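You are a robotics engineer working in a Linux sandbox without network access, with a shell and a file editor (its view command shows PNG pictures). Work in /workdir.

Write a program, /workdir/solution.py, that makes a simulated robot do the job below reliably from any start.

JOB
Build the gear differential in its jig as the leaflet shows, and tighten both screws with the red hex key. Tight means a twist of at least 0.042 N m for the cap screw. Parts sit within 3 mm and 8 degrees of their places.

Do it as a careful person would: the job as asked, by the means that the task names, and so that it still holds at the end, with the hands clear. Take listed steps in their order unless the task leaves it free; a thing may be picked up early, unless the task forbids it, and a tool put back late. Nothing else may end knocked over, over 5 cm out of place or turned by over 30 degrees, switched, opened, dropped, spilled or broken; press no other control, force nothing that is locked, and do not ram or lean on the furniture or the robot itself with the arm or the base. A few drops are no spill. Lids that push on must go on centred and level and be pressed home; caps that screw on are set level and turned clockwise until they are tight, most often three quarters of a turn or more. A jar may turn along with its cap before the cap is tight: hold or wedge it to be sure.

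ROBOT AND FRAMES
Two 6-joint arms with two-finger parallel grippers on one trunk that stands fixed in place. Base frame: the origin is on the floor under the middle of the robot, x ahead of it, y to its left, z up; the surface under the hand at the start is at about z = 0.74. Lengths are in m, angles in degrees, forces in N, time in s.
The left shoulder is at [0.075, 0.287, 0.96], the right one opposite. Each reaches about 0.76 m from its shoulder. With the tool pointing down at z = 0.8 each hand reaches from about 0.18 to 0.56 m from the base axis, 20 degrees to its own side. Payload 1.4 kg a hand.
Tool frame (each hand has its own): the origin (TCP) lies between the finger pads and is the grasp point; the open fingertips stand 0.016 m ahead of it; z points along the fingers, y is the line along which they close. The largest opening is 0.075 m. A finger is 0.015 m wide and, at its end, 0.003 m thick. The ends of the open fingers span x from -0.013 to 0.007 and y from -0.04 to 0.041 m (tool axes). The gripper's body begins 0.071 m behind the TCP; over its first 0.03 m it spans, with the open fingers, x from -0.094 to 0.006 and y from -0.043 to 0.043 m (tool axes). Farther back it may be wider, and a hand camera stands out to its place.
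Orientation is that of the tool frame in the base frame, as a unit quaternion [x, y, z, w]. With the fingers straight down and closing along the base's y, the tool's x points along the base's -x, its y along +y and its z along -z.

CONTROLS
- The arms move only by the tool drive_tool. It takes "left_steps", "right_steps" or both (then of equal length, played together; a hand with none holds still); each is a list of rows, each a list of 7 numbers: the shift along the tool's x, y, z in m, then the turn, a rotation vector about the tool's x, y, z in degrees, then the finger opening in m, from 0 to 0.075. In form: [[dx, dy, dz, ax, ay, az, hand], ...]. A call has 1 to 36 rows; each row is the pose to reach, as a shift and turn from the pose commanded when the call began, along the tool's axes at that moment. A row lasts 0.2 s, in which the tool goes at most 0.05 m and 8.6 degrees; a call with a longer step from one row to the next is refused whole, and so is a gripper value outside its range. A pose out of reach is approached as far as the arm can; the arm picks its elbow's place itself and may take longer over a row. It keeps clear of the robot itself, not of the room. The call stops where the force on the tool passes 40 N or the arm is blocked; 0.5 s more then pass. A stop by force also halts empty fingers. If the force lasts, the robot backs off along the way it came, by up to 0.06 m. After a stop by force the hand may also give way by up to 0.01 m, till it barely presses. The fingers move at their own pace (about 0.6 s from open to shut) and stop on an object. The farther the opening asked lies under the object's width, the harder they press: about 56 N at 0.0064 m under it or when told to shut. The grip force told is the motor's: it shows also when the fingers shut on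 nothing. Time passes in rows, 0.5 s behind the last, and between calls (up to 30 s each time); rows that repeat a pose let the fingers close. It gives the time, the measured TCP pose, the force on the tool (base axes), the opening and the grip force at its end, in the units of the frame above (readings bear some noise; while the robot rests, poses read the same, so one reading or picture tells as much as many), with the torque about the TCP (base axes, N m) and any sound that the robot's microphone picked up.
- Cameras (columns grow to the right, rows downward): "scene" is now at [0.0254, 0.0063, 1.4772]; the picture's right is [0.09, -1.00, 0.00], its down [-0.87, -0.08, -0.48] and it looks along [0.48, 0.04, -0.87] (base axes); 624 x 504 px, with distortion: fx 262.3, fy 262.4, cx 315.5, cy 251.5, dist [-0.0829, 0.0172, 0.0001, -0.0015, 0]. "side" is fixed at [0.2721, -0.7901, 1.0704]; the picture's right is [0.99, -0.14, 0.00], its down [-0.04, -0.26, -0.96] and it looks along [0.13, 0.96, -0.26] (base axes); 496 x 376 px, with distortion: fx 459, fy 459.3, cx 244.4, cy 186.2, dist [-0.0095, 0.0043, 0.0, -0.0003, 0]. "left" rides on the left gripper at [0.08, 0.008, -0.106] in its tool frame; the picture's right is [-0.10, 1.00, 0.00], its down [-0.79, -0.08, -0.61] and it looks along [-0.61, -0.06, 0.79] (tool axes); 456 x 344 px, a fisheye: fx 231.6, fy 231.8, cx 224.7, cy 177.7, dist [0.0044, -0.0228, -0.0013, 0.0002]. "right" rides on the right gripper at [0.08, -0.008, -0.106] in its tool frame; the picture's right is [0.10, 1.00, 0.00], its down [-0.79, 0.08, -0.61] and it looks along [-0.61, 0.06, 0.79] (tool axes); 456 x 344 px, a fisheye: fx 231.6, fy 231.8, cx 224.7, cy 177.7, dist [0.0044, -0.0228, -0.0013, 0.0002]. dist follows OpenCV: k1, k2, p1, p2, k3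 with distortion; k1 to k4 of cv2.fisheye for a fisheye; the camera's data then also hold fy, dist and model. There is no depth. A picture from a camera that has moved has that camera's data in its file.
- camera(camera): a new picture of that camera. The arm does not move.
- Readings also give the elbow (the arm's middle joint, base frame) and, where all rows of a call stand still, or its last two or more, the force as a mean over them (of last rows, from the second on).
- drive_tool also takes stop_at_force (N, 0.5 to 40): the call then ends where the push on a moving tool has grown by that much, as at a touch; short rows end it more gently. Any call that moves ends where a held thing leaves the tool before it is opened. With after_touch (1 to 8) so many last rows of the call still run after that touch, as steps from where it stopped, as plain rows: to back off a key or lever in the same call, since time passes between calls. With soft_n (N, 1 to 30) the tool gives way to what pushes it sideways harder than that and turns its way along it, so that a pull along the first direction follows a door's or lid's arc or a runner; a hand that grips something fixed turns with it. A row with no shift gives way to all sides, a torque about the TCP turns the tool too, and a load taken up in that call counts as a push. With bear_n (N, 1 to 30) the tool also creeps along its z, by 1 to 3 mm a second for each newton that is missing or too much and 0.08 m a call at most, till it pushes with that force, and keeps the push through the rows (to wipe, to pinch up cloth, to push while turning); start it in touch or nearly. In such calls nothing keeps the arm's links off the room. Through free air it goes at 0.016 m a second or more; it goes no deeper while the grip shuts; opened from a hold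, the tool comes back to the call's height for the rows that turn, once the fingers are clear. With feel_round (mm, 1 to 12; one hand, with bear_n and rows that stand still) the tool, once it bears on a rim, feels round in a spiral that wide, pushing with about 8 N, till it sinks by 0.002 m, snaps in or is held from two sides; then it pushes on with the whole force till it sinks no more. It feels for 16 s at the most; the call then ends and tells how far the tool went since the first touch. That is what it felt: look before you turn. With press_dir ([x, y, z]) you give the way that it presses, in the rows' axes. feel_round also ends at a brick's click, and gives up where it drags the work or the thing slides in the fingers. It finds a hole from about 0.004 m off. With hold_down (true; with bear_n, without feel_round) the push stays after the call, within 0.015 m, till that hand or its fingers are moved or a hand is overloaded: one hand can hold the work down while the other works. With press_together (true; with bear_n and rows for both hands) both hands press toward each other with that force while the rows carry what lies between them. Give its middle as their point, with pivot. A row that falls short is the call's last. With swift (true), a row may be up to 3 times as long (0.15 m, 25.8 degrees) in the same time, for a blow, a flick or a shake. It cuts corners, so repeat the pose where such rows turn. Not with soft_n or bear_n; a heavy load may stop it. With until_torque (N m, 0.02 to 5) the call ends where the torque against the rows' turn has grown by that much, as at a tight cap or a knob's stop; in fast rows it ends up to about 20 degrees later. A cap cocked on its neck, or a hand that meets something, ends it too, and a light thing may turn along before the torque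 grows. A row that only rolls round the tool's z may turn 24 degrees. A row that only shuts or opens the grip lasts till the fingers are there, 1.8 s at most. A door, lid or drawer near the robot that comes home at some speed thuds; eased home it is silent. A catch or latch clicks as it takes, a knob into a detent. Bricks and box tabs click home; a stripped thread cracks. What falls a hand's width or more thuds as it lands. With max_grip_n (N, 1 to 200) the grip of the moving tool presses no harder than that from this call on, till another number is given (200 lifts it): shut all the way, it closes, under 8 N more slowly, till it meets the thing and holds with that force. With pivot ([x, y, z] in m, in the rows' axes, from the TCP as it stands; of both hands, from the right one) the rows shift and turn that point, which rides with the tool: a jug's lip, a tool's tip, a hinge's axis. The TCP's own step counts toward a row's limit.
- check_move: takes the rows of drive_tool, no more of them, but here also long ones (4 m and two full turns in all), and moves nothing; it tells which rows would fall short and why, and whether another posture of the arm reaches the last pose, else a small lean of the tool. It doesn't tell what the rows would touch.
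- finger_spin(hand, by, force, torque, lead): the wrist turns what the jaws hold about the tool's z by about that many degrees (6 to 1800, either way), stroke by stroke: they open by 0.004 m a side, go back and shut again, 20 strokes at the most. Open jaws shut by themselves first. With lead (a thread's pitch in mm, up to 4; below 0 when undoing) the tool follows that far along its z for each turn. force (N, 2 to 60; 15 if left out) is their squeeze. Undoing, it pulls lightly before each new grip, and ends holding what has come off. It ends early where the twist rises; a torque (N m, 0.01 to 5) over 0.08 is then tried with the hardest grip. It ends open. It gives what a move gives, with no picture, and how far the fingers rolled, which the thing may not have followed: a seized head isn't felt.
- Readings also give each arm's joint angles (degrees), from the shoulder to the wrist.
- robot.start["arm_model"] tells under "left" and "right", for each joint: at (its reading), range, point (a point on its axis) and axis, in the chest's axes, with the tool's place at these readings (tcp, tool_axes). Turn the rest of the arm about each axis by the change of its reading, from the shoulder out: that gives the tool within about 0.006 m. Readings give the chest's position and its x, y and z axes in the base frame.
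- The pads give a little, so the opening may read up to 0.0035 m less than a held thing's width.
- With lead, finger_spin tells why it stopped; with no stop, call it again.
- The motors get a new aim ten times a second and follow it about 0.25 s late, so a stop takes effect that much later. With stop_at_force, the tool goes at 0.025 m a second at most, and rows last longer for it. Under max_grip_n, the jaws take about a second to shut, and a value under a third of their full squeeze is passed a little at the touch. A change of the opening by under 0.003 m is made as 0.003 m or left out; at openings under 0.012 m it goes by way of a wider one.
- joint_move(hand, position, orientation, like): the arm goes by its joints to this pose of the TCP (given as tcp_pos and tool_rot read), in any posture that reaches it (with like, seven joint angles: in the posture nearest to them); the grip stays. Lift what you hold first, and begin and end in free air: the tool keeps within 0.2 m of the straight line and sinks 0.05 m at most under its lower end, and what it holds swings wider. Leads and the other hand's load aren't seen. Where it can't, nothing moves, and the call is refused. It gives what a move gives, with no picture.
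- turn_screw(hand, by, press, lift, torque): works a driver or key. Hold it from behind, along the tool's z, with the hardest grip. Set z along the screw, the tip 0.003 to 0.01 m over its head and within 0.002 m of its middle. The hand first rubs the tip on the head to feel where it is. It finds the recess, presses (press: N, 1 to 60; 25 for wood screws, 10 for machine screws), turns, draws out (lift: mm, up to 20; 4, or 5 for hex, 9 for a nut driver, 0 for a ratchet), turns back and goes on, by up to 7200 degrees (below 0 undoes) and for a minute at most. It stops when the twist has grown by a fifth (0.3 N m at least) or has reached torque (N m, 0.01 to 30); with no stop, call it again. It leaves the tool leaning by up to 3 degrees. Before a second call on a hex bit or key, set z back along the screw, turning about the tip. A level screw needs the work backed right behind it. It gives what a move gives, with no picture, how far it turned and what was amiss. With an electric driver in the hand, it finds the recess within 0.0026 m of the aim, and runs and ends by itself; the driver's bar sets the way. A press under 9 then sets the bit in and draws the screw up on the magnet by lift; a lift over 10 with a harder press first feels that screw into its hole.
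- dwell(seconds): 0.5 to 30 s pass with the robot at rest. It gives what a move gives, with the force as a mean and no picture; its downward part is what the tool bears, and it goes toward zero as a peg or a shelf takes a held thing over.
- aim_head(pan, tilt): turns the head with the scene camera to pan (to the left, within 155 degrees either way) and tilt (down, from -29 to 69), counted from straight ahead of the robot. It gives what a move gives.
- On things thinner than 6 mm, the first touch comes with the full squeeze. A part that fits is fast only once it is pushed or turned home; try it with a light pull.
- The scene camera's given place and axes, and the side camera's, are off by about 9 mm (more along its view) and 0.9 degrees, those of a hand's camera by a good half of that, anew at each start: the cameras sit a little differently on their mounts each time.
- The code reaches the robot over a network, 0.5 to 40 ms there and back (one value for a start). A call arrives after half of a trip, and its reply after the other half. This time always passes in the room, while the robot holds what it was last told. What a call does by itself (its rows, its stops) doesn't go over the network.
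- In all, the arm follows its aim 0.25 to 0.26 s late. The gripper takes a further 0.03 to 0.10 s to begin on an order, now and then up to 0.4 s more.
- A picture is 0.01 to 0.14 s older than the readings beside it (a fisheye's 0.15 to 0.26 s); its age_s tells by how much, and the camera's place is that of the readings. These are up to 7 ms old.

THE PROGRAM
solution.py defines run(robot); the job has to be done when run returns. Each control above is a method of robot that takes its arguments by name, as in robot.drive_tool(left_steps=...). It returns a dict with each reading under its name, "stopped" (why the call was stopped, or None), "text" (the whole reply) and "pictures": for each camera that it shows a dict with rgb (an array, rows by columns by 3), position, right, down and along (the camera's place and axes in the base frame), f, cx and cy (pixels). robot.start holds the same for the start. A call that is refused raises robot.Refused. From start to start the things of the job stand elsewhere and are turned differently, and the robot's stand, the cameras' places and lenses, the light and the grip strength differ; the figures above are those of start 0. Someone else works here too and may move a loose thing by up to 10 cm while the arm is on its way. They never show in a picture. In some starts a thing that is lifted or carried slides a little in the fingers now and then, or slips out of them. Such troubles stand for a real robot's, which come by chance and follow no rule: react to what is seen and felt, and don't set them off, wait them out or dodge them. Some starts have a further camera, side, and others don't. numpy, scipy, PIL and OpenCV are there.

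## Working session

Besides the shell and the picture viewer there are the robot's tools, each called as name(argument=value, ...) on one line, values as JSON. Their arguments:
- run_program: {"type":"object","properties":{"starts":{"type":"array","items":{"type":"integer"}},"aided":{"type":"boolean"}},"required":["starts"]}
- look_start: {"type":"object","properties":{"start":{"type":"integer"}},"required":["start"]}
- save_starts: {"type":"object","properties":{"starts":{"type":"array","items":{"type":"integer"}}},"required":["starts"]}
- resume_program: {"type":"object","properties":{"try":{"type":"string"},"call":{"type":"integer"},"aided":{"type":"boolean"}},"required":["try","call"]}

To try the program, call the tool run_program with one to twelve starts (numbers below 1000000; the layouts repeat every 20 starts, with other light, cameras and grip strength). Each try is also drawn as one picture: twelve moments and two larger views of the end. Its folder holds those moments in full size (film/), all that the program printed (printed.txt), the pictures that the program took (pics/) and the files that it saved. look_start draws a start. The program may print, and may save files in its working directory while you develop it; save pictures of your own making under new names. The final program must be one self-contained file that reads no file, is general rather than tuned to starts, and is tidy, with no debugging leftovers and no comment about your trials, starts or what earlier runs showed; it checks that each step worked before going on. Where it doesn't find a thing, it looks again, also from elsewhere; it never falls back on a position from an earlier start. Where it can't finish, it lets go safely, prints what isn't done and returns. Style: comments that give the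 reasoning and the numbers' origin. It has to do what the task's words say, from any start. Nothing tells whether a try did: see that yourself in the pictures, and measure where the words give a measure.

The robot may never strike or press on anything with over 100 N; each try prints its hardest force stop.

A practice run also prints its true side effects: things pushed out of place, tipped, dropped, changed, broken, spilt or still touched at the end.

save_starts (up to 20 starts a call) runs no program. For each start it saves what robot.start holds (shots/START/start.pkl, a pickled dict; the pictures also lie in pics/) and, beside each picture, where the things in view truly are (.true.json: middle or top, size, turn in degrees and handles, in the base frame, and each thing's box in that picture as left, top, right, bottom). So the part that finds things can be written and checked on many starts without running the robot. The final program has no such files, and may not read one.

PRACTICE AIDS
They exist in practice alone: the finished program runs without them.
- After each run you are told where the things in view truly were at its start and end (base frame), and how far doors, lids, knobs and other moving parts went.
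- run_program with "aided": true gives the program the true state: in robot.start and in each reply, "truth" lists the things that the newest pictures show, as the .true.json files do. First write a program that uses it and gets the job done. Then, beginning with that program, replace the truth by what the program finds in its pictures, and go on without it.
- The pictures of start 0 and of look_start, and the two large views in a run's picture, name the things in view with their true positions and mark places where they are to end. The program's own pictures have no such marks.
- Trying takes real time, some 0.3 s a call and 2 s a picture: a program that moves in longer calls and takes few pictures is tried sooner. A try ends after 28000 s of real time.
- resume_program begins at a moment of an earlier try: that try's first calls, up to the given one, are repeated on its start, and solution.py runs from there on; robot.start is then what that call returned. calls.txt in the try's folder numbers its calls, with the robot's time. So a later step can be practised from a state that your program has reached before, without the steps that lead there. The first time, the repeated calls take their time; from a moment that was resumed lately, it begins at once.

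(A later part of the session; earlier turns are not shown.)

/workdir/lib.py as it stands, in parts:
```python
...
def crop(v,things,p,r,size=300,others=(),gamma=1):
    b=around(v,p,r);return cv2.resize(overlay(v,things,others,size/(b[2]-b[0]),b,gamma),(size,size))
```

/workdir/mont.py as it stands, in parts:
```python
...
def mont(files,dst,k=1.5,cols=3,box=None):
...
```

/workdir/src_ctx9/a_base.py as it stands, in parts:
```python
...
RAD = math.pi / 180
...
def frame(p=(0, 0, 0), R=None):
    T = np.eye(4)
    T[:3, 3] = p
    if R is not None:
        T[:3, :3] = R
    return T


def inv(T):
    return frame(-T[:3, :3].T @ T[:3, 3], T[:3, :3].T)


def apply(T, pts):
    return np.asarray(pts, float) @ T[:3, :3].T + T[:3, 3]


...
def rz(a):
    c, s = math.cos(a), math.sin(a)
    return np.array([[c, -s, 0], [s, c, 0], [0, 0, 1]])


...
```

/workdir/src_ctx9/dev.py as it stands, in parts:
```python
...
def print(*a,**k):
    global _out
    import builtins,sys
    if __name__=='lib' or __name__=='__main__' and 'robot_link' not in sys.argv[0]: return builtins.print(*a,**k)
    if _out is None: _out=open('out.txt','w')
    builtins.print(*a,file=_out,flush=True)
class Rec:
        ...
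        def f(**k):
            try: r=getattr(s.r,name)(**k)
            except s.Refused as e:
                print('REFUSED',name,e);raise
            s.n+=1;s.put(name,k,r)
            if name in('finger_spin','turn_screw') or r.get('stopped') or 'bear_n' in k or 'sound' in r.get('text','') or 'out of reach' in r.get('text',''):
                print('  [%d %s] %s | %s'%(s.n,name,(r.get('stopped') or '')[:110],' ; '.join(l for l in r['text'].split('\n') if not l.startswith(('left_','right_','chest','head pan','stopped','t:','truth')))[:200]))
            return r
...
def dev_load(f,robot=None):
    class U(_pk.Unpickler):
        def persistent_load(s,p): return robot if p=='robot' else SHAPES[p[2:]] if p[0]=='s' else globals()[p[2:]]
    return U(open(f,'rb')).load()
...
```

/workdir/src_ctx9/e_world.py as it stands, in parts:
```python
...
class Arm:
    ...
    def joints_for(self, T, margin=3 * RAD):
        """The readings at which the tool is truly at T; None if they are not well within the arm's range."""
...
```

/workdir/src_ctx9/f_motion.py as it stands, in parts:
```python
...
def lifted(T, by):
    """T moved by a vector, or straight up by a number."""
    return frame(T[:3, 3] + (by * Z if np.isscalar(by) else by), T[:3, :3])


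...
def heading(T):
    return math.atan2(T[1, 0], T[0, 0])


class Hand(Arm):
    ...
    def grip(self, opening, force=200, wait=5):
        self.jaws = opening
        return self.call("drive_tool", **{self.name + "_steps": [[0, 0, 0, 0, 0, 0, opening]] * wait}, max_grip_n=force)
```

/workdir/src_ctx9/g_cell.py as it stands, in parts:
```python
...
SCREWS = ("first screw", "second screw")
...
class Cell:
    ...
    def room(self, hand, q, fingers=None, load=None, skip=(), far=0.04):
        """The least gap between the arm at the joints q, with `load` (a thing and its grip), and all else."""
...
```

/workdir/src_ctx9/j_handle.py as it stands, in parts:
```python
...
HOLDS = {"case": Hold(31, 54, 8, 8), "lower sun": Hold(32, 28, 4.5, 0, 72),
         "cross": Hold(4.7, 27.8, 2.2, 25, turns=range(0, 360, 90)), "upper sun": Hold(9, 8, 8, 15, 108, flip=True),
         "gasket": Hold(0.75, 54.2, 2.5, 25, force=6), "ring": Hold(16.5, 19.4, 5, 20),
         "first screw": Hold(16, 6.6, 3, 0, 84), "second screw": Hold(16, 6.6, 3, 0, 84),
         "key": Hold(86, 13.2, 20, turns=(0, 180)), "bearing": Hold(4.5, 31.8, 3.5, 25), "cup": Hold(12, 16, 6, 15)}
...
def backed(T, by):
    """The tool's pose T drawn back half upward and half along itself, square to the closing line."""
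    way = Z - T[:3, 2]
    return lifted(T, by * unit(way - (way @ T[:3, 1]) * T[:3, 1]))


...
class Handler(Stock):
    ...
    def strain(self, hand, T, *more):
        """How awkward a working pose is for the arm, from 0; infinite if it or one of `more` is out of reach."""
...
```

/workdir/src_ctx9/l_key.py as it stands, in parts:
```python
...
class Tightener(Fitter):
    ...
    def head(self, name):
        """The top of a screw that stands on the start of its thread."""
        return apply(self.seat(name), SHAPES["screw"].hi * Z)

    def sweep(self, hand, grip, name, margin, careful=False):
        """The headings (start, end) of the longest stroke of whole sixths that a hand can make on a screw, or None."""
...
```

```bash
cd /workdir; cat src/i_stock.py; cat ks.py; cat lib.py; nproc; free -g
```

```text
# ---------------------------------------------------------------------------- keeping track of the parts

# Where each hand looks round its board, mirrored for the right one: offset (m), course, slope, distance.
SURVEY = ((0, -0.07, -10, 15, 0.27), (0.09, -0.05, -45, 25, 0.23), (-0.09, -0.05, -80, 15, 0.23),
          (-0.08, 0.09, 20, 5, 0.23), (0.07, 0.09, 50, 25, 0.23))
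WIDER = ((0, -0.17, -60, 20, 0.22), (0.13, -0.17, -30, 25, 0.22), (-0.11, -0.14, -110, 15, 0.22), (0.14, 0.04, 0, 25, 0.2),
         (0, 0.16, 70, 20, 0.22), (-0.12, 0.05, 80, 10, 0.2), (0, 0, 40, 20, 0.2))
PRESENT = 0.2  # share of its edges that a part shows at its place; where it is not, less than 0.11 seem to show


class Stock(Cell):
    """Finds the fixtures and the parts, and finds parts again that have been moved or dropped."""

    def __init__(self, robot):
        super().__init__(robot)
        self.table, self.last_seen, self.sightings = None, {}, {}

    def find_furniture(self):
        for hand in self.hands:
            self.park(hand)
        for pan, tilt in ((0, 60), (0, 52), (15, 66), (-15, 56)):
            self.left.call("aim_head", pan=pan, tilt=tilt)
            self.left.call("dwell", seconds=0.6)
            view = View(self.robot.camera(camera="scene")["pictures"]["scene"])
            view.balance()
            try:
                level(view, furniture(view)[1][1:])
                self.table, (jig, *boards), self.walls = furniture(view)
                break
            except Trouble as trouble:
                print(trouble)
        else:
            raise Trouble("the jig and the boards were not found")
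        self.world.put(jig, spread(0.001, 0.001))
        for board in boards:
            self.world.put(board, spread([4, 4, 0.1], [0.02, 0.02, 2]))
        # The jig sets the frame, so the head camera's error, some 12 mm and a degree, is now the arms'.
        common = np.zeros((len(self.world.P), 6))
        for hand in self.hands:
            start = self.world.slot[hand.name].start + 6
            common[start:start + 6] = np.block([[np.eye(3), np.cross(np.eye(3), hand.chain.base - jig.centre()).T],
                                                [np.zeros((3, 3)), np.eye(3)]])
        self.world.P += common @ spread([12, 12, 0], [0, 0, 1.5]) @ common.T

    def survey(self, stations):
        """Views over the table with both hands."""
        views = []
        for hand, side in ((self.left, 1), (self.right, -1)):
            board = max(MARKS[1:], key=lambda name: side * self.things[name].T[1, 3])
            self.park(self.other(hand))
            for x, y, course, slope, distance in stations:
                point = self.things[board].T[:3, 3] + [x, side * y, 0.008]
                views += self.behold(hand, point, side * course, slope, distance)
        self.park(self.right)
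        # The first pictures were taken while the boards' places were still vague.
        for view in views:
            before = view.T
            locate_camera(view, [self.things[name] for name in MARKS], self.walls, spread(2, 0.5))
            view.own, view.cache = [t.at(view.T @ inv(before) @ t.T) for t in view.own], {}
        return views

    def seek(self, names, views, *area):
        """Enters those of the named parts that the views show. Returns the merit of each that was found."""
        others = self.walls + [t for t in self.things.values() if t.name not in MARKS + tuple(names)]
        finder, merits = Finder(views, [self.things[name] for name in MARKS], others, self.table, *area), {}
        for kind in LOOKS:
            wanted = [name for name in KIND if name in names and KIND[name] == kind]
            found = finder.find(kind, len(wanted)) if wanted else []
            # Of the two suns, the one that is more head up goes in first.
            for name, (merit, thing, cov) in zip(wanted, sorted(found, key=lambda fit: -fit[1].T[2, 2])):
                name = wanted[-1] if kind == "sun" and thing.T[2, 2] < -0.5 and wanted[-1] not in merits and len(found) == 1 else name
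                self.world.put(Thing(name, thing.shape, thing.T), cov + spread(0.5, 0.7))
                merits[name], self.last_seen[name], self.sightings[name] = merit, thing.centre(), views
                dev_thing(self, name, "found %.2f" % merit)  #dev
        for view in views:
            view.cache = {}
        return merits

    def take_stock(self):
        self.find_furniture()
        views = []
        for stations in (SURVEY, WIDER):
            views += self.survey(stations)
            self.seek([name for name in KIND if name not in self.things], views)
            if len(self.things) == len(KIND):
                break

    def nearer(self, point):
        return min(self.hands, key=lambda hand: norm(hand.chain.base - point))

    def look_round(self, point, turns, slope, distance, *wanted, hand=None):
        """Views of a point with the given or the nearer hand, from bearings turned by `turns` from the arm's own."""
        hand = hand or self.nearer(point)
        course = bearing(hand.chain.base, point)
        if any(thing.name in SCREWS for thing in wanted) and point[2] > TABLE + 0.06:
            # On the dark ring a screw's head stands out only when it is seen outward, across the ring's edge.
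            course, slope = bearing(self.things["ring"].centre(), point), 55
            hand = min(self.hands, key=lambda h: abs(wrap(bearing(h.chain.base, point) - course, 360)))
        self.park(self.other(hand))
        return sum((self.behold(hand, point, course + turn, slope, distance, *wanted) for turn in turns), [])

    def hunt(self, name):
        """Looks for a part that is not at its place: nearby first, then all over the table."""
        self.world.forget(name)
        if name in self.last_seen:
            point = np.r_[self.last_seen[name][:2], TABLE + 0.01]
            views = self.look_round(point, (70, 25, -25, -70), 12, 0.25)
            if self.seek([name], views, point, 0.16).get(name, 0) > 0.6:
                return
            self.world.forget(name)
        views = []
        for stations in (SURVEY, WIDER):
            views += self.survey(stations)
            if self.seek([name], views):
                return
        raise Trouble(f"the {name} was not found")

    def study(self, name):
        """Finds a loose part's exact pose in close views."""
        for _ in range(3):
            if name not in self.things:
                self.hunt(name)
            thing = self.things[name]
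            point = thing.centre()
            views = self.look_round(point, (-55, 55, 0), 25, 0.18, thing)
            if name == "cup" and thing.T[2, 2] < 0.7:
                # A slot that lies level shows only from the side.
                hand = self.nearer(point)
                turn = wrap(bearing(np.zeros(3), thing.T[:3, 2]) + 90 - bearing(hand.chain.base, point), 180)
                views += self.look_round(point, (turn - 20, turn + 20), 55, 0.17, thing)
            score = max([view.scores.get(name) or 0 for view in views], default=0)
            if score > PRESENT:
                older = [view for view in self.sightings.get(name, ()) if view.usable(view.project(point))]
                views += sorted(older, key=lambda view: norm(view.T[:3, 3] - point))[:2]
            # The search by silhouette knows only parts that lie low, not those on the assembly.
            if lowest(thing) < TABLE + 0.024 and self.seek([name], views, point, 0.018) or score > 2 * PRESENT:
                return self.things[name]
            self.world.forget(name)
        raise Trouble(f"the {name} can't be made out")
import sys,re
f='runs/%s/out.txt'%sys.argv[1];lo=int(sys.argv[2]) if len(sys.argv)>2 else 0;hi=int(sys.argv[3]) if len(sys.argv)>3 else 999
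def num(s): return [float(x) for x in s.split()]
def j(s): return ','.join('%.1f'%x for x in num(s))
n=0;line='';rows=[];on=False
def out():
    global line,rows
    if line and lo<=n<hi: print(line,' '.join('%.1f,%.1f,%.1f%s'%(*a[0],'' if a[2] else '!') for a in rows[:1]+rows[1:][::-2][::-1]),'lag %.1f'%max(a[1] for a in rows) if rows else '',tail)
    line='';rows=[]
for l in open(f):
    on|=l.startswith('plan key')
    if not on: continue
    if l.startswith(('sweep','SKIP','Stopped','plan key','=== ')) or 'trying again' in l or 'observed' in l or 'REFUSED' in l or 'glide off' in l:
        out()
        if lo<=n<hi: print(re.sub(r' +',' ',l.strip())[:130])
    m=re.match(r' feel +(\S+) +(\S+) head \[(.*?)\] shift \[(.*?)\] hover \[(.*?)\] off \[(.*?)\]',l)
    if m: out();n+=1;tail='';line='%d a%s h%s s%s hv%s OFF %s |'%(n,m[1],j(m[3]),j(m[4])[:-4],j(m[5]),j(m[6]));continue
    if line:
        m=re.match(r'\s+(-?\d+) \[(.*?)\] lag (\S+) ex (\S+) (in)?',l)
        if m: rows.append((num(m[2]),float(m[3]),bool(m[5])))
        if l.startswith('    truth'): tail=' '.join('%s %d/%d/%d'%(a[0][0],round(a[1]*1000)-800,a[2],a[3]) for a in eval(l[10:]))
out()
import glob,os,sys,pickle
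for _f in sorted(glob.glob('/workdir/src/[a-z]_*.py'))+['/workdir/src/dev.py']: exec(compile(open(_f).read(),_f,'exec'))
from mont import mont
def overlay(v,things,others=(),k=2,box=None,gamma=1):
    im=v.rgb[:,:,::-1].copy()
    if gamma!=1: im=((im/255.)**gamma*255).astype(np.uint8)
    x0,y0,x1,y1=box if box is not None else (0,0,im.shape[1],im.shape[0])
    M=np.array([[k,0,-k*x0+(k-1)/2],[0,k,-k*y0+(k-1)/2]],float)
    im=cv2.warpAffine(im,M,(int((x1-x0)*k),int((y1-y0)*k)),flags=cv2.INTER_CUBIC)
    for t in things:
        e=Edges(v,t,list(others)+list(things),most=3000)
        for p,n in zip(e.px@M[:,:2].T+M[:,2],e.n):
            d=np.array([n[1],-n[0]])*0.8
            cv2.line(im,tuple(np.int32((p-d)*16)),tuple(np.int32((p+d)*16)),(255,0,255),1,cv2.LINE_AA,4)
    return im
def around(v,p,r):
    c=v.project(np.array(p,float));w=r/norm(p-v.T[:3,3])*v.f[0];return (c[0]-w,c[1]-w,c[0]+w,c[1]+w)
def crop(v,things,p,r,size=300,others=(),gamma=1):
    b=around(v,p,r);return cv2.resize(overlay(v,things,others,size/(b[2]-b[0]),b,gamma),(size,size))
2
               total        used        free      shared  buff/cache   available
Mem:               3           0           3           0           0           3
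Swap:              0           0           0
```

```bash
cd /workdir; cat show.py; python3 ks.py 037_start102 0 45 | cut -c1-190
```

```text
"""show.py run ids|all|a-b [-r radius_mm (0: whole picture)] [-n no overlay] [-s size] [-c cols] [-t thing]"""
from lib import *
import argparse
a=argparse.ArgumentParser();a.add_argument('run');a.add_argument('ids',nargs='*');a.add_argument('-r',type=float,default=45);a.add_argument('-n',action='store_true')
a.add_argument('-s',type=int,default=320);a.add_argument('-c',type=int,default=4);a.add_argument('-t');a.add_argument('-o',default='view/a.png');a.add_argument('-b',action='store_true');a.add_argument('-g',type=float,default=0.8);a.add_argument('-z',type=float,default=0);a=a.parse_args()
d=glob.glob('runs/%s*'%a.run)[0];have=sorted(int(os.path.basename(f)[:4]) for f in glob.glob(d+'/v/*.pkl'))
ids=[]
for s in a.ids or ['0-99999']:
    lo,hi=(s.split('-')*2)[:2];ids+=[i for i in have if int(lo)<=i<=int(hi)]
ims=[]
for i in ids:
    v,th,wanted,tool=dev_load(d+'/v/%04d.pkl'%i);T={t.name:t for t in th}
    for plain in([True,False] if a.b else [a.n]):
        draw=[] if plain else th+v.own[:1]+[t for t in v.own if 'fingers' in t.name]
        if a.r==0: im=overlay(v,draw,k=a.s/320,box=(0,0,456,270),gamma=a.g)
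        else:
            n=a.t or (wanted[0] if wanted else 'jig');im=crop(v,draw,(T[n].centre() if n in T else T['jig'].centre())+a.z*1e-3*Z,a.r*1e-3,a.s,gamma=a.g)
        cv2.putText(im,str(i),(3,14),0,0.5,(0,0,255),1);ims.append(im)
mont(ims,a.o,1,a.c);print(ids)
plan key right 3.5 [ -4. 28. 105. 47. 4. 87.] [ -4. 27. 104. 50. 4. 87.] 0.029 lean 5 [ 0. 0. -4.] to [ 421. -287. 758.] tilt 0
observed [ 1.7 0.1 1.2 0.2 -1.4 -0.2] at point [1. 0. 1.2]
observed [-0.6 0.1 -0.6 -0.3 0.4 -1.3] at point [-0.3 0.3 -0.6]
sweep first screw right [314. 134.]
1 a283 h-0.0,-0.0,-1.8 s0.0,1.8 hv1.1,1.5,5.8 OFF -0.7,2.2,-0.5 |   
2 a314 h-0.0,-0.0,-2.3 s0.0,0.0 hv0.9,0.8,3.1 OFF 0.1,0.2,-1.7 | 1.6,-0.3,-2.5 1.8,-0.5,-2.5 2.2,-1.1,-1.8 1.0,-1.6,-1.8 lag 0.2 c 14/54/0 r 76/-45/0
3 a313 h0.0,0.1,-2.4 s0.0,0.0 hv0.9,0.6,2.1 OFF -0.4,0.2,-2.6 | 1.1,-0.1,-2.6 1.5,-0.9,-2.4 1.5,-1.5,-1.6 0.7,-1.6,-1.8 lag 0.2 c 14/-130/0 r 75/-44/0
4 a313 h-0.1,0.1,-2.9 s0.0,0.0 hv0.8,0.8,3.2 OFF -0.5,-0.3,-2.6 | 1.0,-0.4,-2.5 1.6,-0.8,-2.4 2.3,-1.5,-1.7 0.9,-1.9,-1.8 lag 0.5 c 14/46/0 r 74/-43/0
5 a314 h-0.2,0.0,-3.3 s0.0,0.0 hv0.9,0.6,2.3 OFF -0.5,0.3,-2.3 | 1.2,-0.4,-2.4 1.5,-0.8,-2.5 2.0,-1.7,-1.2 0.9,-2.0,-1.6 lag 0.2 c 13/-141/0 r 76/-45/1
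6 a313 h-0.4,0.1,-3.7 s0.0,0.0 hv0.6,0.7,4.5 OFF -0.3,0.0,-2.3 | 1.2,-0.3,-2.5 1.5,-0.7,-2.5 2.0,-1.8,-1.6 1.0,-1.9,-1.8 lag 0.3 c 13/36/0 r 75/-44/1
7 a314 h-0.5,0.1,-4.0 s0.0,0.0 hv1.0,0.7,2.7 OFF -0.3,0.2,-2.5 | 1.1,-0.1,-2.5 1.4,-0.6,-2.4 2.1,-1.5,-1.5 0.9,-2.0,-1.5 lag 0.1 c 12/-146/0 r 77/-45/1
8 a313 h-0.6,0.2,-4.5 s0.0,0.0 hv0.8,0.7,3.9 OFF -0.1,0.2,1.4 |   c 12/-146/0 r 75/135/2
9 a319 h-0.6,0.2,-3.1 s0.0,0.0 hv0.9,0.9,3.5 OFF -0.3,0.1,-0.1 |   c 12/-146/0 r 75/143/2
10 a307 h-0.6,0.2,-3.1 s0.0,0.0 hv0.7,1.1,2.3 OFF 0.1,0.7,0.0 |   c 12/-146/0 r 73/131/2
observed [ 2.2 1.8 -1.1 1.5 -1.8 0.2] at point [ 1.3 1. -1.2]
observed [-0.7 0.2 -0.1 -0. 0.2 -0.3] at point [-0.6 0.2 -0.1]
sweep first screw right [314. 134.]
11 a283 h-0.0,-0.0,-3.9 s0.0,1.8 hv1.3,1.3,6.4 OFF -0.6,1.1,-1.3 |   
12 a313 h-0.0,-0.0,-5.2 s0.0,0.0 hv0.8,0.9,2.8 OFF -0.7,0.9,0.1 |   c 12/-144/0 r 73/138/2
13 a319 h-0.0,-0.0,-5.1 s0.6,0.3 hv0.7,0.9,4.0 OFF 0.5,0.6,0.9 |   c 12/-144/0 r 72/144/2
14 a307 h-0.0,-0.0,-4.2 s-0.6,-0.3 hv0.7,0.9,4.2 OFF -1.0,0.2,-2.4 | 1.0,-0.8,-2.5 0.5,-0.3,-2.5 1.6,-1.5,-1.4 1.0,-2.5,-1.6 lag 0.5 c 12/38/0 r 73/-44/0
15 a314 h-0.5,-0.0,-4.6 s0.0,0.0 hv0.6,1.1,4.2 OFF -0.1,0.2,-1.6 | 1.2,-0.8,-2.6 0.7,-0.5,-2.7 1.3,-0.8,-1.7 0.4,-1.8,-1.7 lag 0.6 c 12/-145/0 r 73/-45/0
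16 a313 h-0.5,0.0,-4.7 s0.0,0.0 hv0.5,1.0,3.0 OFF -0.7,1.0,-0.1 |   c 12/-145/0 r 72/136/1
17 a319 h-0.5,0.0,-4.7 s0.0,0.0 hv0.5,0.8,4.2 OFF -1.0,0.4,-1.3 |   c 12/-145/0 r 73/144/2
18 a307 h-0.5,0.0,-4.7 s0.0,0.0 hv0.8,1.0,4.2 OFF -0.3,-0.1,-2.8 | 1.0,-0.7,-2.5 0.8,-0.3,-2.4 1.4,-1.1,-1.7 0.7,-1.5,-1.4 lag 0.5 c 11/37/0 r 72/-44/0
19 a314 h-0.6,-0.0,-5.2 s0.0,0.0 hv0.7,0.9,3.2 OFF -0.2,0.1,-2.0 | 0.3,-0.2,-2.6 1.1,-0.6,-2.7 1.4,-0.8,-1.6 0.5,-1.5,-1.6 lag 0.5 c 15/-144/5 r 70/-44/0
20 a314 h-0.7,0.0,-5.4 s0.0,0.0 hv0.6,1.1,4.1 OFF -0.6,0.3,-0.1 |   c 11/-93/0 r 73/138/1
21 a320 h-0.7,0.0,-5.4 s0.0,0.0 hv0.9,0.8,2.9 OFF -0.3,0.1,-1.1 |   c 11/-93/0 r 72/145/2
22 a308 h-0.7,0.0,-5.4 s0.0,0.0 hv0.6,0.9,3.9 OFF -0.9,0.9,-1.2 |   c 11/-90/0 r 71/132/2
observed [-0.4 -0.9 0.2 -0.4 0.1 0.1] at point [-0.3 -0.8 0.2]
observed [-0.9 0.4 -0.2 0.1 0.3 -0.2] at point [-0.7 0.4 -0.2]
sweep first screw right [314. 134.]
23 a283 h-0.0,-0.0,-5.3 s0.0,1.8 hv1.0,1.4,5.4 OFF -0.9,1.7,-1.4 |   
24 a314 h-0.0,-0.0,-6.7 s0.0,0.0 hv0.6,1.0,4.0 OFF -0.8,0.4,0.3 |   c 11/-93/0 r 73/139/1
25 a320 h-0.0,-0.0,-6.4 s0.6,0.3 hv0.8,1.0,4.2 OFF 0.4,0.6,0.9 |   c 11/-93/0 r 71/146/1
26 a308 h-0.0,-0.0,-5.5 s-0.6,-0.3 hv0.7,0.9,2.3 OFF -0.9,0.3,-1.0 |   c 11/-93/0 r 71/134/2
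27 a314 h-0.0,-0.0,-5.5 s0.0,0.7 hv0.5,0.8,4.1 OFF -0.5,0.0,-0.7 |   c 11/-93/0 r 70/139/2
28 a320 h-0.0,-0.0,-5.5 s-0.0,-0.7 hv0.6,1.1,2.5 OFF -0.5,-0.0,-0.9 |   c 11/-93/0 r 73/144/1
29 a308 h-0.0,-0.0,-5.5 s-0.6,0.4 hv0.7,0.8,4.0 OFF -0.6,0.4,-1.0 |   c 11/-92/0 r 70/130/1
30 a314 h-0.0,-0.0,-5.5 s0.6,-0.4 hv0.9,0.7,3.1 OFF 0.7,-0.4,0.1 |   c 11/-92/0 r 72/140/1
observed [-0.1 -0.5 0.4 -0.2 0. 0.1] at point [-0.1 -0.4 0.4]
observed [-0.5 0.2 -0.3 0.1 0.3 -0.2] at point [-0.3 0.2 -0.3]
sweep first screw right [314. 134.]
31 a283 h-0.0,-0.0,-5.3 s0.1,1.8 hv1.1,1.1,5.3 OFF 0.1,2.0,-0.0 |   
32 a264 h-0.0,-0.0,-5.4 s0.8,1.2 hv1.0,0.7,2.9 OFF 1.9,1.7,0.1 |   c 11/-92/0 r 73/87/1
33 a300 h-0.0,-0.0,-5.2 s-0.8,-1.2 hv0.7,0.8,4.2 OFF -1.4,-1.4,-0.3 |   c 11/-92/0 r 73/124/1
34 a277 h-0.0,-0.0,-5.2 s-0.6,1.3 hv1.0,0.9,2.8 OFF 0.3,2.4,-2.9 | 1.9,-0.9,-2.7 2.2,-1.3,-1.9 2.8,-0.1,-1.8 lag 0.3 c 11/-92/0 r 68/-44/2
35 a314 h-0.1,1.1,-5.7 s0.0,0.0 hv0.9,0.8,4.2 OFF 0.5,-0.1,2.2 |   c 11/-92/0 r 70/138/4
36 a320 h-0.1,1.1,-3.5 s0.0,0.0 hv0.6,0.9,3.7 OFF -0.6,0.2,-0.2 |   c 11/-92/0 r 70/144/3
37 a308 h-0.1,1.1,-3.5 s0.0,0.0 hv0.9,0.7,4.0 OFF -0.1,-0.1,0.1 |   c 11/-92/0 r 71/133/3
observed [ 2. 1.8 -1.4 1.4 -1.6 0.1] at point [ 1.2 1.1 -1.5]
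observed [ 0.5 -0.1 0.1 -0. -0.2 0.1] at point [ 0.4 -0.1 0.1]
sweep first screw right [183. 124.]
38 a154 h-0.0,-0.0,-5.6 s0.1,1.8 hv1.3,1.2,5.6 OFF 0.8,1.6,0.7 |   
39 a134 h-0.0,-0.0,-4.9 s0.0,0.0 hv0.7,0.9,2.9 OFF 0.5,-0.3,0.3 |   c 11/-92/0 r 71/-48/0
40 a140 h-0.0,-0.0,-4.6 s0.6,0.3 hv1.1,0.7,2.9 OFF 1.6,-0.3,-0.3 |   c 11/-92/0 r 73/-38/1
41 a188 h-0.0,-0.0,-4.6 s-0.6,-0.3 hv0.8,0.8,4.4 OFF 0.6,-0.4,0.0 |   c 11/-92/0 r 71/8/1
42 a134 h-0.0,-0.0,-4.6 s0.0,0.7 hv0.9,0.7,4.1 OFF 0.4,-0.2,-0.3 |   c 11/-92/0 r 70/-47/2
43 a140 h-0.0,-0.0,-4.6 s-0.0,-0.7 hv0.9,0.5,2.7 OFF 0.4,-1.1,-0.4 |   c 11/-92/0 r 72/-39/0
44 a188 h-0.0,-0.0,-4.6 s-0.6,0.4 hv1.1,0.9,3.6 OFF 0.8,0.7,-0.1 |   c 11/-92/0 r 71/8/0
```

```bash
cd /workdir; ls runs/037_start102/v | awk '{n=substr($0,1,4)+0; if(n>500&&n<615) printf "%d ", n}'; echo; python3 - <<'E'
from lib import *
ims=[]
for run,ids in (('037_start102',(513,583,597,612)),):
  for i in ids:
    v,th,w,tool=dev_load('runs/%s/v/%04d.pkl'%(run,i));T={t.name:t for t in th}
    ims.append(cv2.resize(crop(v,[],apply(T['key'].T,[0,0,0.03]),0.075,400),(400,400)))
  for i in ids:
    v,th,w,tool=dev_load('runs/%s/v/%04d.pkl'%(run,i));T={t.name:t for t in th}
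    ims.append(crop(v,[],T['key'].T[:3,3],0.02,400,gamma=0.7))
mont(ims,'view/a.png',1,4)
E
```

```text
501 504 513 527 542 555 570 583 597 604 612 
```

View /workdir/view/a.png

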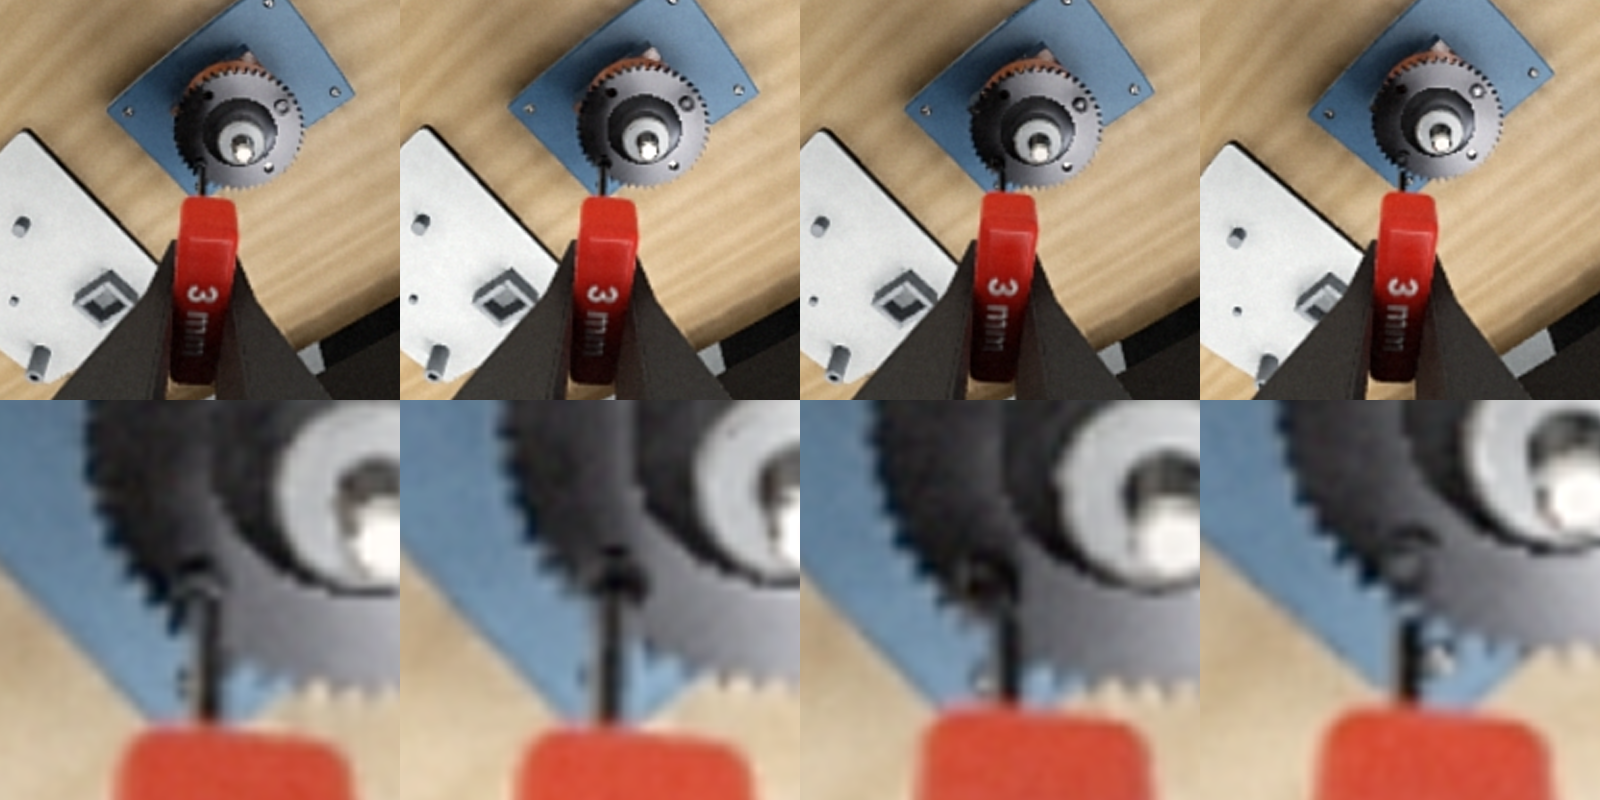

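```bash
cd /workdir; grep -h CHECKPOINT runs/037_start103/out.txt; grep -h CHECKPOINT runs/037_start102/out.txt | tail -2; for d in runs/03[4-7]_start*; do echo "$d: $(grep -c SLIP $d/out.txt) slides; $(grep -E 'left the|leaves|slipped|no longer' $d/out.txt | cut -c1-110 | tr '\n' '|')"; done
```

```text
=== CHECKPOINT stock call 29 t 65.3 real 212 cpu 60 MB 315
=== CHECKPOINT case call 72 t 165.6 real 396 cpu 74 MB 315
=== CHECKPOINT lower sun call 110 t 230.8 real 541 cpu 86 MB 315
=== CHECKPOINT cross call 239 t 461.4 real 912 cpu 127 MB 315
=== CHECKPOINT upper sun call 300 t 556.1 real 1044 cpu 137 MB 315
=== CHECKPOINT gasket call 353 t 647.0 real 1189 cpu 153 MB 315
=== CHECKPOINT ring call 404 t 727.2 real 1336 cpu 166 MB 315
=== CHECKPOINT first screw call 612 t 1018.3 real 2146 cpu 191 MB 315
=== CHECKPOINT second screw call 663 t 1107.8 real 2327 cpu 202 MB 315
=== CHECKPOINT first screw tight call 1011 t 1687.4 real 3616 cpu 230 MB 315
=== CHECKPOINT second screw tight call 1377 t 2284.2 real 4842 cpu 253 MB 315
=== CHECKPOINT key back call 1398 t 2328.5 real 4912 cpu 256 MB 315
=== CHECKPOINT bearing call 1448 t 2410.4 real 5045 cpu 270 MB 315
=== CHECKPOINT cup call 1510 t 2508.5 real 5192 cpu 283 MB 315
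=== CHECKPOINT second screw call 467 t 866.2 real 1591 cpu 200 MB 316
=== CHECKPOINT first screw tight call 1549 t 2477.3 real 4518 cpu 277 MB 316
runs/034_start64: 0 slides; 
runs/035_start64: 0 slides; 
runs/036_start81: 22 slides;   [350 drive_tool] stopped in row 7 (right hand): the held thing left the tool; the commanded pose is now the |stopped in row 7 (right hand): the held thing left the tool; the commanded pose is now the measured one; tryin|  [432 drive_tool] stopped in row 6 (right hand): the held thing left the tool; the commanded pose is now the |stopped in row 6 (right hand): the held thing left the tool; the commanded pose is now the measured one; tryin|
runs/036_start82: 9 slides; 
runs/036_start84: 0 slides; 
runs/036_start86: 9 slides; 
runs/036_start87: 9 slides; 
runs/036_start92: 4 slides; 
runs/036_start95: 19 slides; 
runs/036_start99: 20 slides; 
runs/037_start100: 0 slides; the upper sun is no longer where it was; trying again|
runs/037_start102: 1 slides;   [307 drive_tool] stopped in row 8 (right hand): the held thing left the tool; the commanded pose is now the |stopped in row 8 (right hand): the held thing left the tool; the commanded pose is now the measured one; tryin|
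runs/037_start103: 2 slides;   [129 drive_tool] stopped in row 7 (right hand): the held thing left the tool; the commanded pose is now the |stopped in row 7 (right hand): the held thing left the tool; the commanded pose is now the measured one; tryin|  [165 drive_tool] stopped in row 6 (right hand): the held thing left the tool; the commanded pose is now the |stopped in row 6 (right hand): the held thing left the tool; the commanded pose is now the measured one; tryin|
runs/037_start104: 0 slides;   [305 drive_tool] stopped in row 9 (right hand): the held thing left the tool; the commanded pose is now the |stopped in row 9 (right hand): the held thing left the tool; the commanded pose is now the measured one; tryin|
runs/037_start106: 0 slides; 
runs/037_start109: 0 slides; 
runs/037_start111: 0 slides; 
runs/037_start113: 0 slides; 
runs/037_start118: 5 slides; 
runs/037_start119: 2 slides;   [958 drive_tool] stopped in row 5 (right hand): the held thing left the tool; the commanded pose is now the |stopped in row 5 (right hand): the held thing left the tool; the commanded pose is now the measured one; tryin|
```

```bash
cd /workdir; cat > t42.py <<'E'
from lib import *
import sys
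class R:
    Refused=Exception;n=0;truth={};t=0
c=dev_load('runs/037_start102/cp_second_screw.pkl',R())
hand=c.right
for i in (501,597,868,900):
    fs=sorted(glob.glob('runs/037_start102/v/*.pkl'));f=min(fs,key=lambda f:abs(int(f[-8:-4])-i))
    v,th,w,tool=dev_load(f);T={t.name:t for t in th};grip=inv(T['key'].T)@tool
    print(f[-8:],grip[:3,3]*1e3,grip[:3,2])
    key,top=c.things['key'],c.head('first screw');skip='first screw',"ring","case","gasket","left","right"
    o=''
    for a in range(100,350,10):
        low,high=(hand.joints_for(frame(top+up*Z,rz(a*RAD))@grip,6.5*RAD) for up in(-0.008,0.008))
        o+=' %d:%s'%(a,'x' if low is None or high is None else '%.0f'%(1e3*c.room(hand,low,None,(key,inv(grip)),skip,0.02)))
    print(o)
    for a in (130,220,310): print(a,hand.joints_for(frame(top,rz(a*RAD))@grip,-1)/RAD)
print(hand.chain.lo/RAD,hand.chain.hi/RAD,hand.chain.crank/RAD,top,c.stand)
E
python3 t42.py
```

```text
0501.pkl [-0.277 -0.138 80.973] [-0.049 -0.01  -0.999]
 100:x 110:6 120:6 130:6 140:6 150:6 160:6 170:6 180:6 190:6 200:6 210:6 220:6 230:6 240:6 250:6 260:6 270:6 280:6 290:6 300:6 310:6 320:6 330:6 340:6
130 [38.839 32.864 78.708 68.401  1.279 89.287]
220 [43.484 41.441 64.528 71.644 -2.035  3.991]
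310 [ 48.711  34.224  76.297  70.09   -4.598 -80.84 ]
0597.pkl [-0.351 -0.053 80.936] [-0.049 -0.01  -0.999]
 100:x 110:6 120:6 130:6 140:6 150:6 160:6 170:6 180:6 190:6 200:6 210:6 220:6 230:6 240:6 250:6 260:6 270:6 280:6 290:6 300:6 310:6 320:6 330:6 340:6
130 [38.821 32.829 78.775 68.352  1.26  89.276]
220 [43.465 41.481 64.47  71.68  -2.053  3.979]
310 [ 48.726  34.269  76.237  70.124  -4.582 -80.819]
0868.pkl [-0.49  -0.041 82.071] [-0.005 -0.009 -1.   ]
 100:x 110:6 120:6 130:6 140:6 150:6 160:6 170:6 180:6 190:6 200:6 210:6 220:6 230:6 240:6 250:6 260:6 270:6 280:6 290:6 300:6 310:6 320:6 330:6 340:6
130 [37.792 33.046 78.592 68.44  -1.28  87.904]
220 [43.465 44.578 59.252 76.348 -2.148  3.577]
310 [ 49.743  34.56   75.879  70.495  -2.076 -80.161]
0900.pkl [ -33.681 -181.352  140.585] [-0.084  0.004 -0.996]
 100:x 110:x 120:x 130:x 140:x 150:x 160:x 170:x 180:x 190:x 200:x 210:x 220:x 230:x 240:x 250:x 260:x 270:x 280:x 290:x 300:6 310:6 320:6 330:6 340:xTraceback (most recent call last):
  File "/workdir/t42.py", line 17, in <module>
    for a in (130,220,310): print(a,hand.joints_for(frame(top,rz(a*RAD))@grip,-1)/RAD)
                                    ~~~~~~~~~~~~~~~~~~~~~~~~~~~~~~~~~~~~~~~~~~~~~^~~~
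TypeError: unsupported operand type(s) for /: 'NoneType' and 'float'
```

```bash
cd /workdir; cat > t42.py <<'E'
from lib import *
import sys
class R:
    Refused=Exception;n=0;truth={};t=0
c=dev_load('runs/037_start104/cp_second_screw.pkl',R())
key=c.things['key'];print('key',key.T[:3,3],heading(key.T)/RAD,'jig',c.things['jig'].T[:3,3],[c.head(n) for n in SCREWS],c.stand)
hold=HOLDS['key']
for hand in c.hands:
  print(hand.name,(hand.fix[:6]/RAD).round(1),hand.chain.lo/RAD,hand.chain.hi/RAD,hand.chain.crank/RAD)
  for lean in range(-60,61,5):
    o=[]
    for turn in (0,180):
        grip=hold.grip(turn,lean);T=key.T@grip
        o.append('%5.1f'%c.strain(hand,T,backed(T,0.05),lifted(T,0.045)))
    grip=hold.grip(0,lean)
    s=[c.sweep(hand,grip,n,m*RAD) for n in SCREWS for m in (5,3)]
    print(lean,o,[x and tuple(int(a/RAD) for a in x) for x in s])
E
python3 t42.py; grep -n -B3 -A3 "can't reach" runs/037_start11[89]/out.txt | cut -c1-200 | head -70
```

```text
key [ 0.545 -0.289  0.747] 91.66540456592202 jig [ 0.502 -0.028  0.74 ] [array([ 0.502, -0.006,  0.824]), array([ 0.503, -0.05 ,  0.824])] [0.178 0.875]
left [ 0.4  0.5 -0.2  0.2 -0.9 -3.2] [ -75.  -88.    2.  -88.  -88. -118.] [148. 118. 175.  88.  88. 118.] 13.774196438848517
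-60 ['  inf', '  inf'] [None, None, None, None]
-55 ['  inf', '  inf'] [None, None, None, None]
-50 ['  inf', '  inf'] [None, None, None, None]
-45 ['  inf', '  inf'] [None, None, None, None]
-40 ['  inf', '  inf'] [None, None, None, None]
-35 ['  inf', '  inf'] [None, None, None, None]
-30 ['  inf', '  inf'] [None, None, None, None]
-25 ['  inf', '  inf'] [None, None, None, None]
-20 ['  inf', '  inf'] [None, None, None, None]
-15 ['  inf', '  inf'] [None, None, None, None]
-10 ['  inf', '  inf'] [None, None, None, None]
-5 ['  inf', '  inf'] [None, None, None, None]
0 ['  inf', '  inf'] [None, None, None, None]
5 ['  inf', '  inf'] [None, None, None, None]
10 ['  inf', '  inf'] [None, None, None, None]
15 ['  inf', '  inf'] [None, None, None, None]
20 ['  inf', '  inf'] [None, None, None, None]
25 ['  inf', '  inf'] [None, (353, 293), None, None]
30 ['  inf', '  inf'] [(356, 295), (353, 293), None, None]
35 ['  inf', '  inf'] [(353, 293), (353, 293), (351, 290), (351, 290)]
40 ['  inf', '  inf'] [(353, 293), (383, 263), (351, 290), (351, 290)]
45 ['  inf', '  inf'] [(383, 263), (383, 263), (351, 290), (351, 290)]
50 ['  inf', '  inf'] [(383, 263), (383, 263), (351, 290), (348, 288)]
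55 ['  inf', '  inf'] [(383, 263), (383, 263), (380, 261), (380, 261)]
60 ['  inf', '  inf'] [(383, 263), (383, 263), (380, 261), (378, 258)]
right [ 1.  -2.3  0.2 -3.8  1.6  2.4] [-148.  -88.    2.  -88.  -88. -118.] [ 75. 118. 175.  88.  88. 118.] 13.767573021053902
-60 ['  inf', '  inf'] [None, None, None, None]
-55 ['  inf', '  inf'] [None, None, None, None]
-50 ['  inf', '  inf'] [None, None, None, None]
-45 ['  inf', '  inf'] [None, None, None, None]
-40 ['  inf', '  inf'] [None, None, None, None]
-35 ['  inf', '  inf'] [None, None, None, None]
-30 ['  inf', '  inf'] [None, None, None, None]
-25 ['  inf', '  inf'] [None, None, None, None]
-20 ['  inf', '  inf'] [None, None, None, None]
-15 ['  inf', '  inf'] [None, None, None, None]
-10 ['  inf', '  inf'] [None, None, None, None]
-5 ['  inf', '  inf'] [None, None, None, None]
0 ['  inf', '  inf'] [None, None, None, None]
5 ['  inf', '  inf'] [None, None, None, None]
10 ['  inf', '  inf'] [None, None, None, None]
15 ['  inf', '  inf'] [None, None, None, None]
20 ['  inf', '  inf'] [None, None, None, None]
25 ['  inf', '  inf'] [None, None, (418, 358), (416, 356)]
30 ['  inf', '  inf'] [(421, 361), (421, 361), (416, 356), (446, 326)]
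35 ['  inf', '  inf'] [(421, 361), (421, 361), (446, 326), (448, 328)]
40 ['  inf', '  inf'] [(421, 361), (421, 361), (446, 326), (446, 326)]
45 ['  inf', '  inf'] [(451, 331), (451, 331), (446, 326), (448, 328)]
50 ['  inf', '  inf'] [(451, 331), (451, 331), (448, 328), (446, 326)]
55 ['  inf', '  inf'] [(451, 331), (451, 331), (446, 326), (446, 326)]
60 ['  inf', '  inf'] [(451, 331), (451, 331), (446, 326), (446, 326)]
runs/037_start118/out.txt-564- look 455 right flange board 0.91|gear board 0.95 
runs/037_start118/out.txt-565-   watch 0.72 0.91 [ 0.9  1.7  0.3  7.  -3.7  0.2] (np.int64(222), np.float64(0.9459459459459459)) SLIP
runs/037_start118/out.txt-566-in hand 0.0055 [ 2.  -0.4 -0.6 -0.4 -7.6  0.3]
runs/037_start118/out.txt:567:the right arm can't reach there; trying again
runs/037_start118/out.txt-568-   rest 3.2 [330.  -0. 740.] [0. 0. 1.]
runs/037_start118/out.txt-569-   rest 3.2 [330.  -0. 740.] [0. 0. 1.]
runs/037_start118/out.txt-570-   rest 3.3 [330.  -0. 740.] [0. 0. 1.]
--
runs/037_start118/out.txt-674-glide off right [-0.063 -1.577 -0.182 -4.37   1.739  1.035] None t: 1104.1
runs/037_start118/out.txt-675-
runs/037_start118/out.txt-676- down [22.6  8.6 17.1  2.  -5.9 -1.1] [-12.2  -7.3   6.2]
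runs/037_start118/out.txt:677:the right arm can't reach there; trying again
runs/037_start118/out.txt-678-   rest 3.1 [330.   0. 740.] [ 0. -0.  1.]
runs/037_start118/out.txt-679-   rest 3.1 [330.  -0. 740.] [0. 0. 1.]
runs/037_start118/out.txt-680-   rest 3.1 [330.   0. 740.] [ 0. -0.  1.]
--
runs/037_start119/out.txt-827- look 939 right jig 0.82|gear board 0.92|ring 0.68|case 0.48 
runs/037_start119/out.txt-828-  settle 7 [ -9.79 -14.22  -5.21  -0.93   1.52   1.58]
runs/037_start119/out.txt-829- feel  437   76 head [-0.  -0.  -4.7] shift [0. 0. 0.] hover [21.5 31.  14. ] off [16.  22.9 -9.3]
runs/037_start119/out.txt:830:the right arm can't reach there; trying again
runs/037_start119/out.txt-831-   relocate 0.12 0.75
runs/037_start119/out.txt-832- look 950 right jig 0.81|gear board 0.93|ring 0.63|case 0.64 
runs/037_start119/out.txt-833-   relocate 0.12 0.76
```

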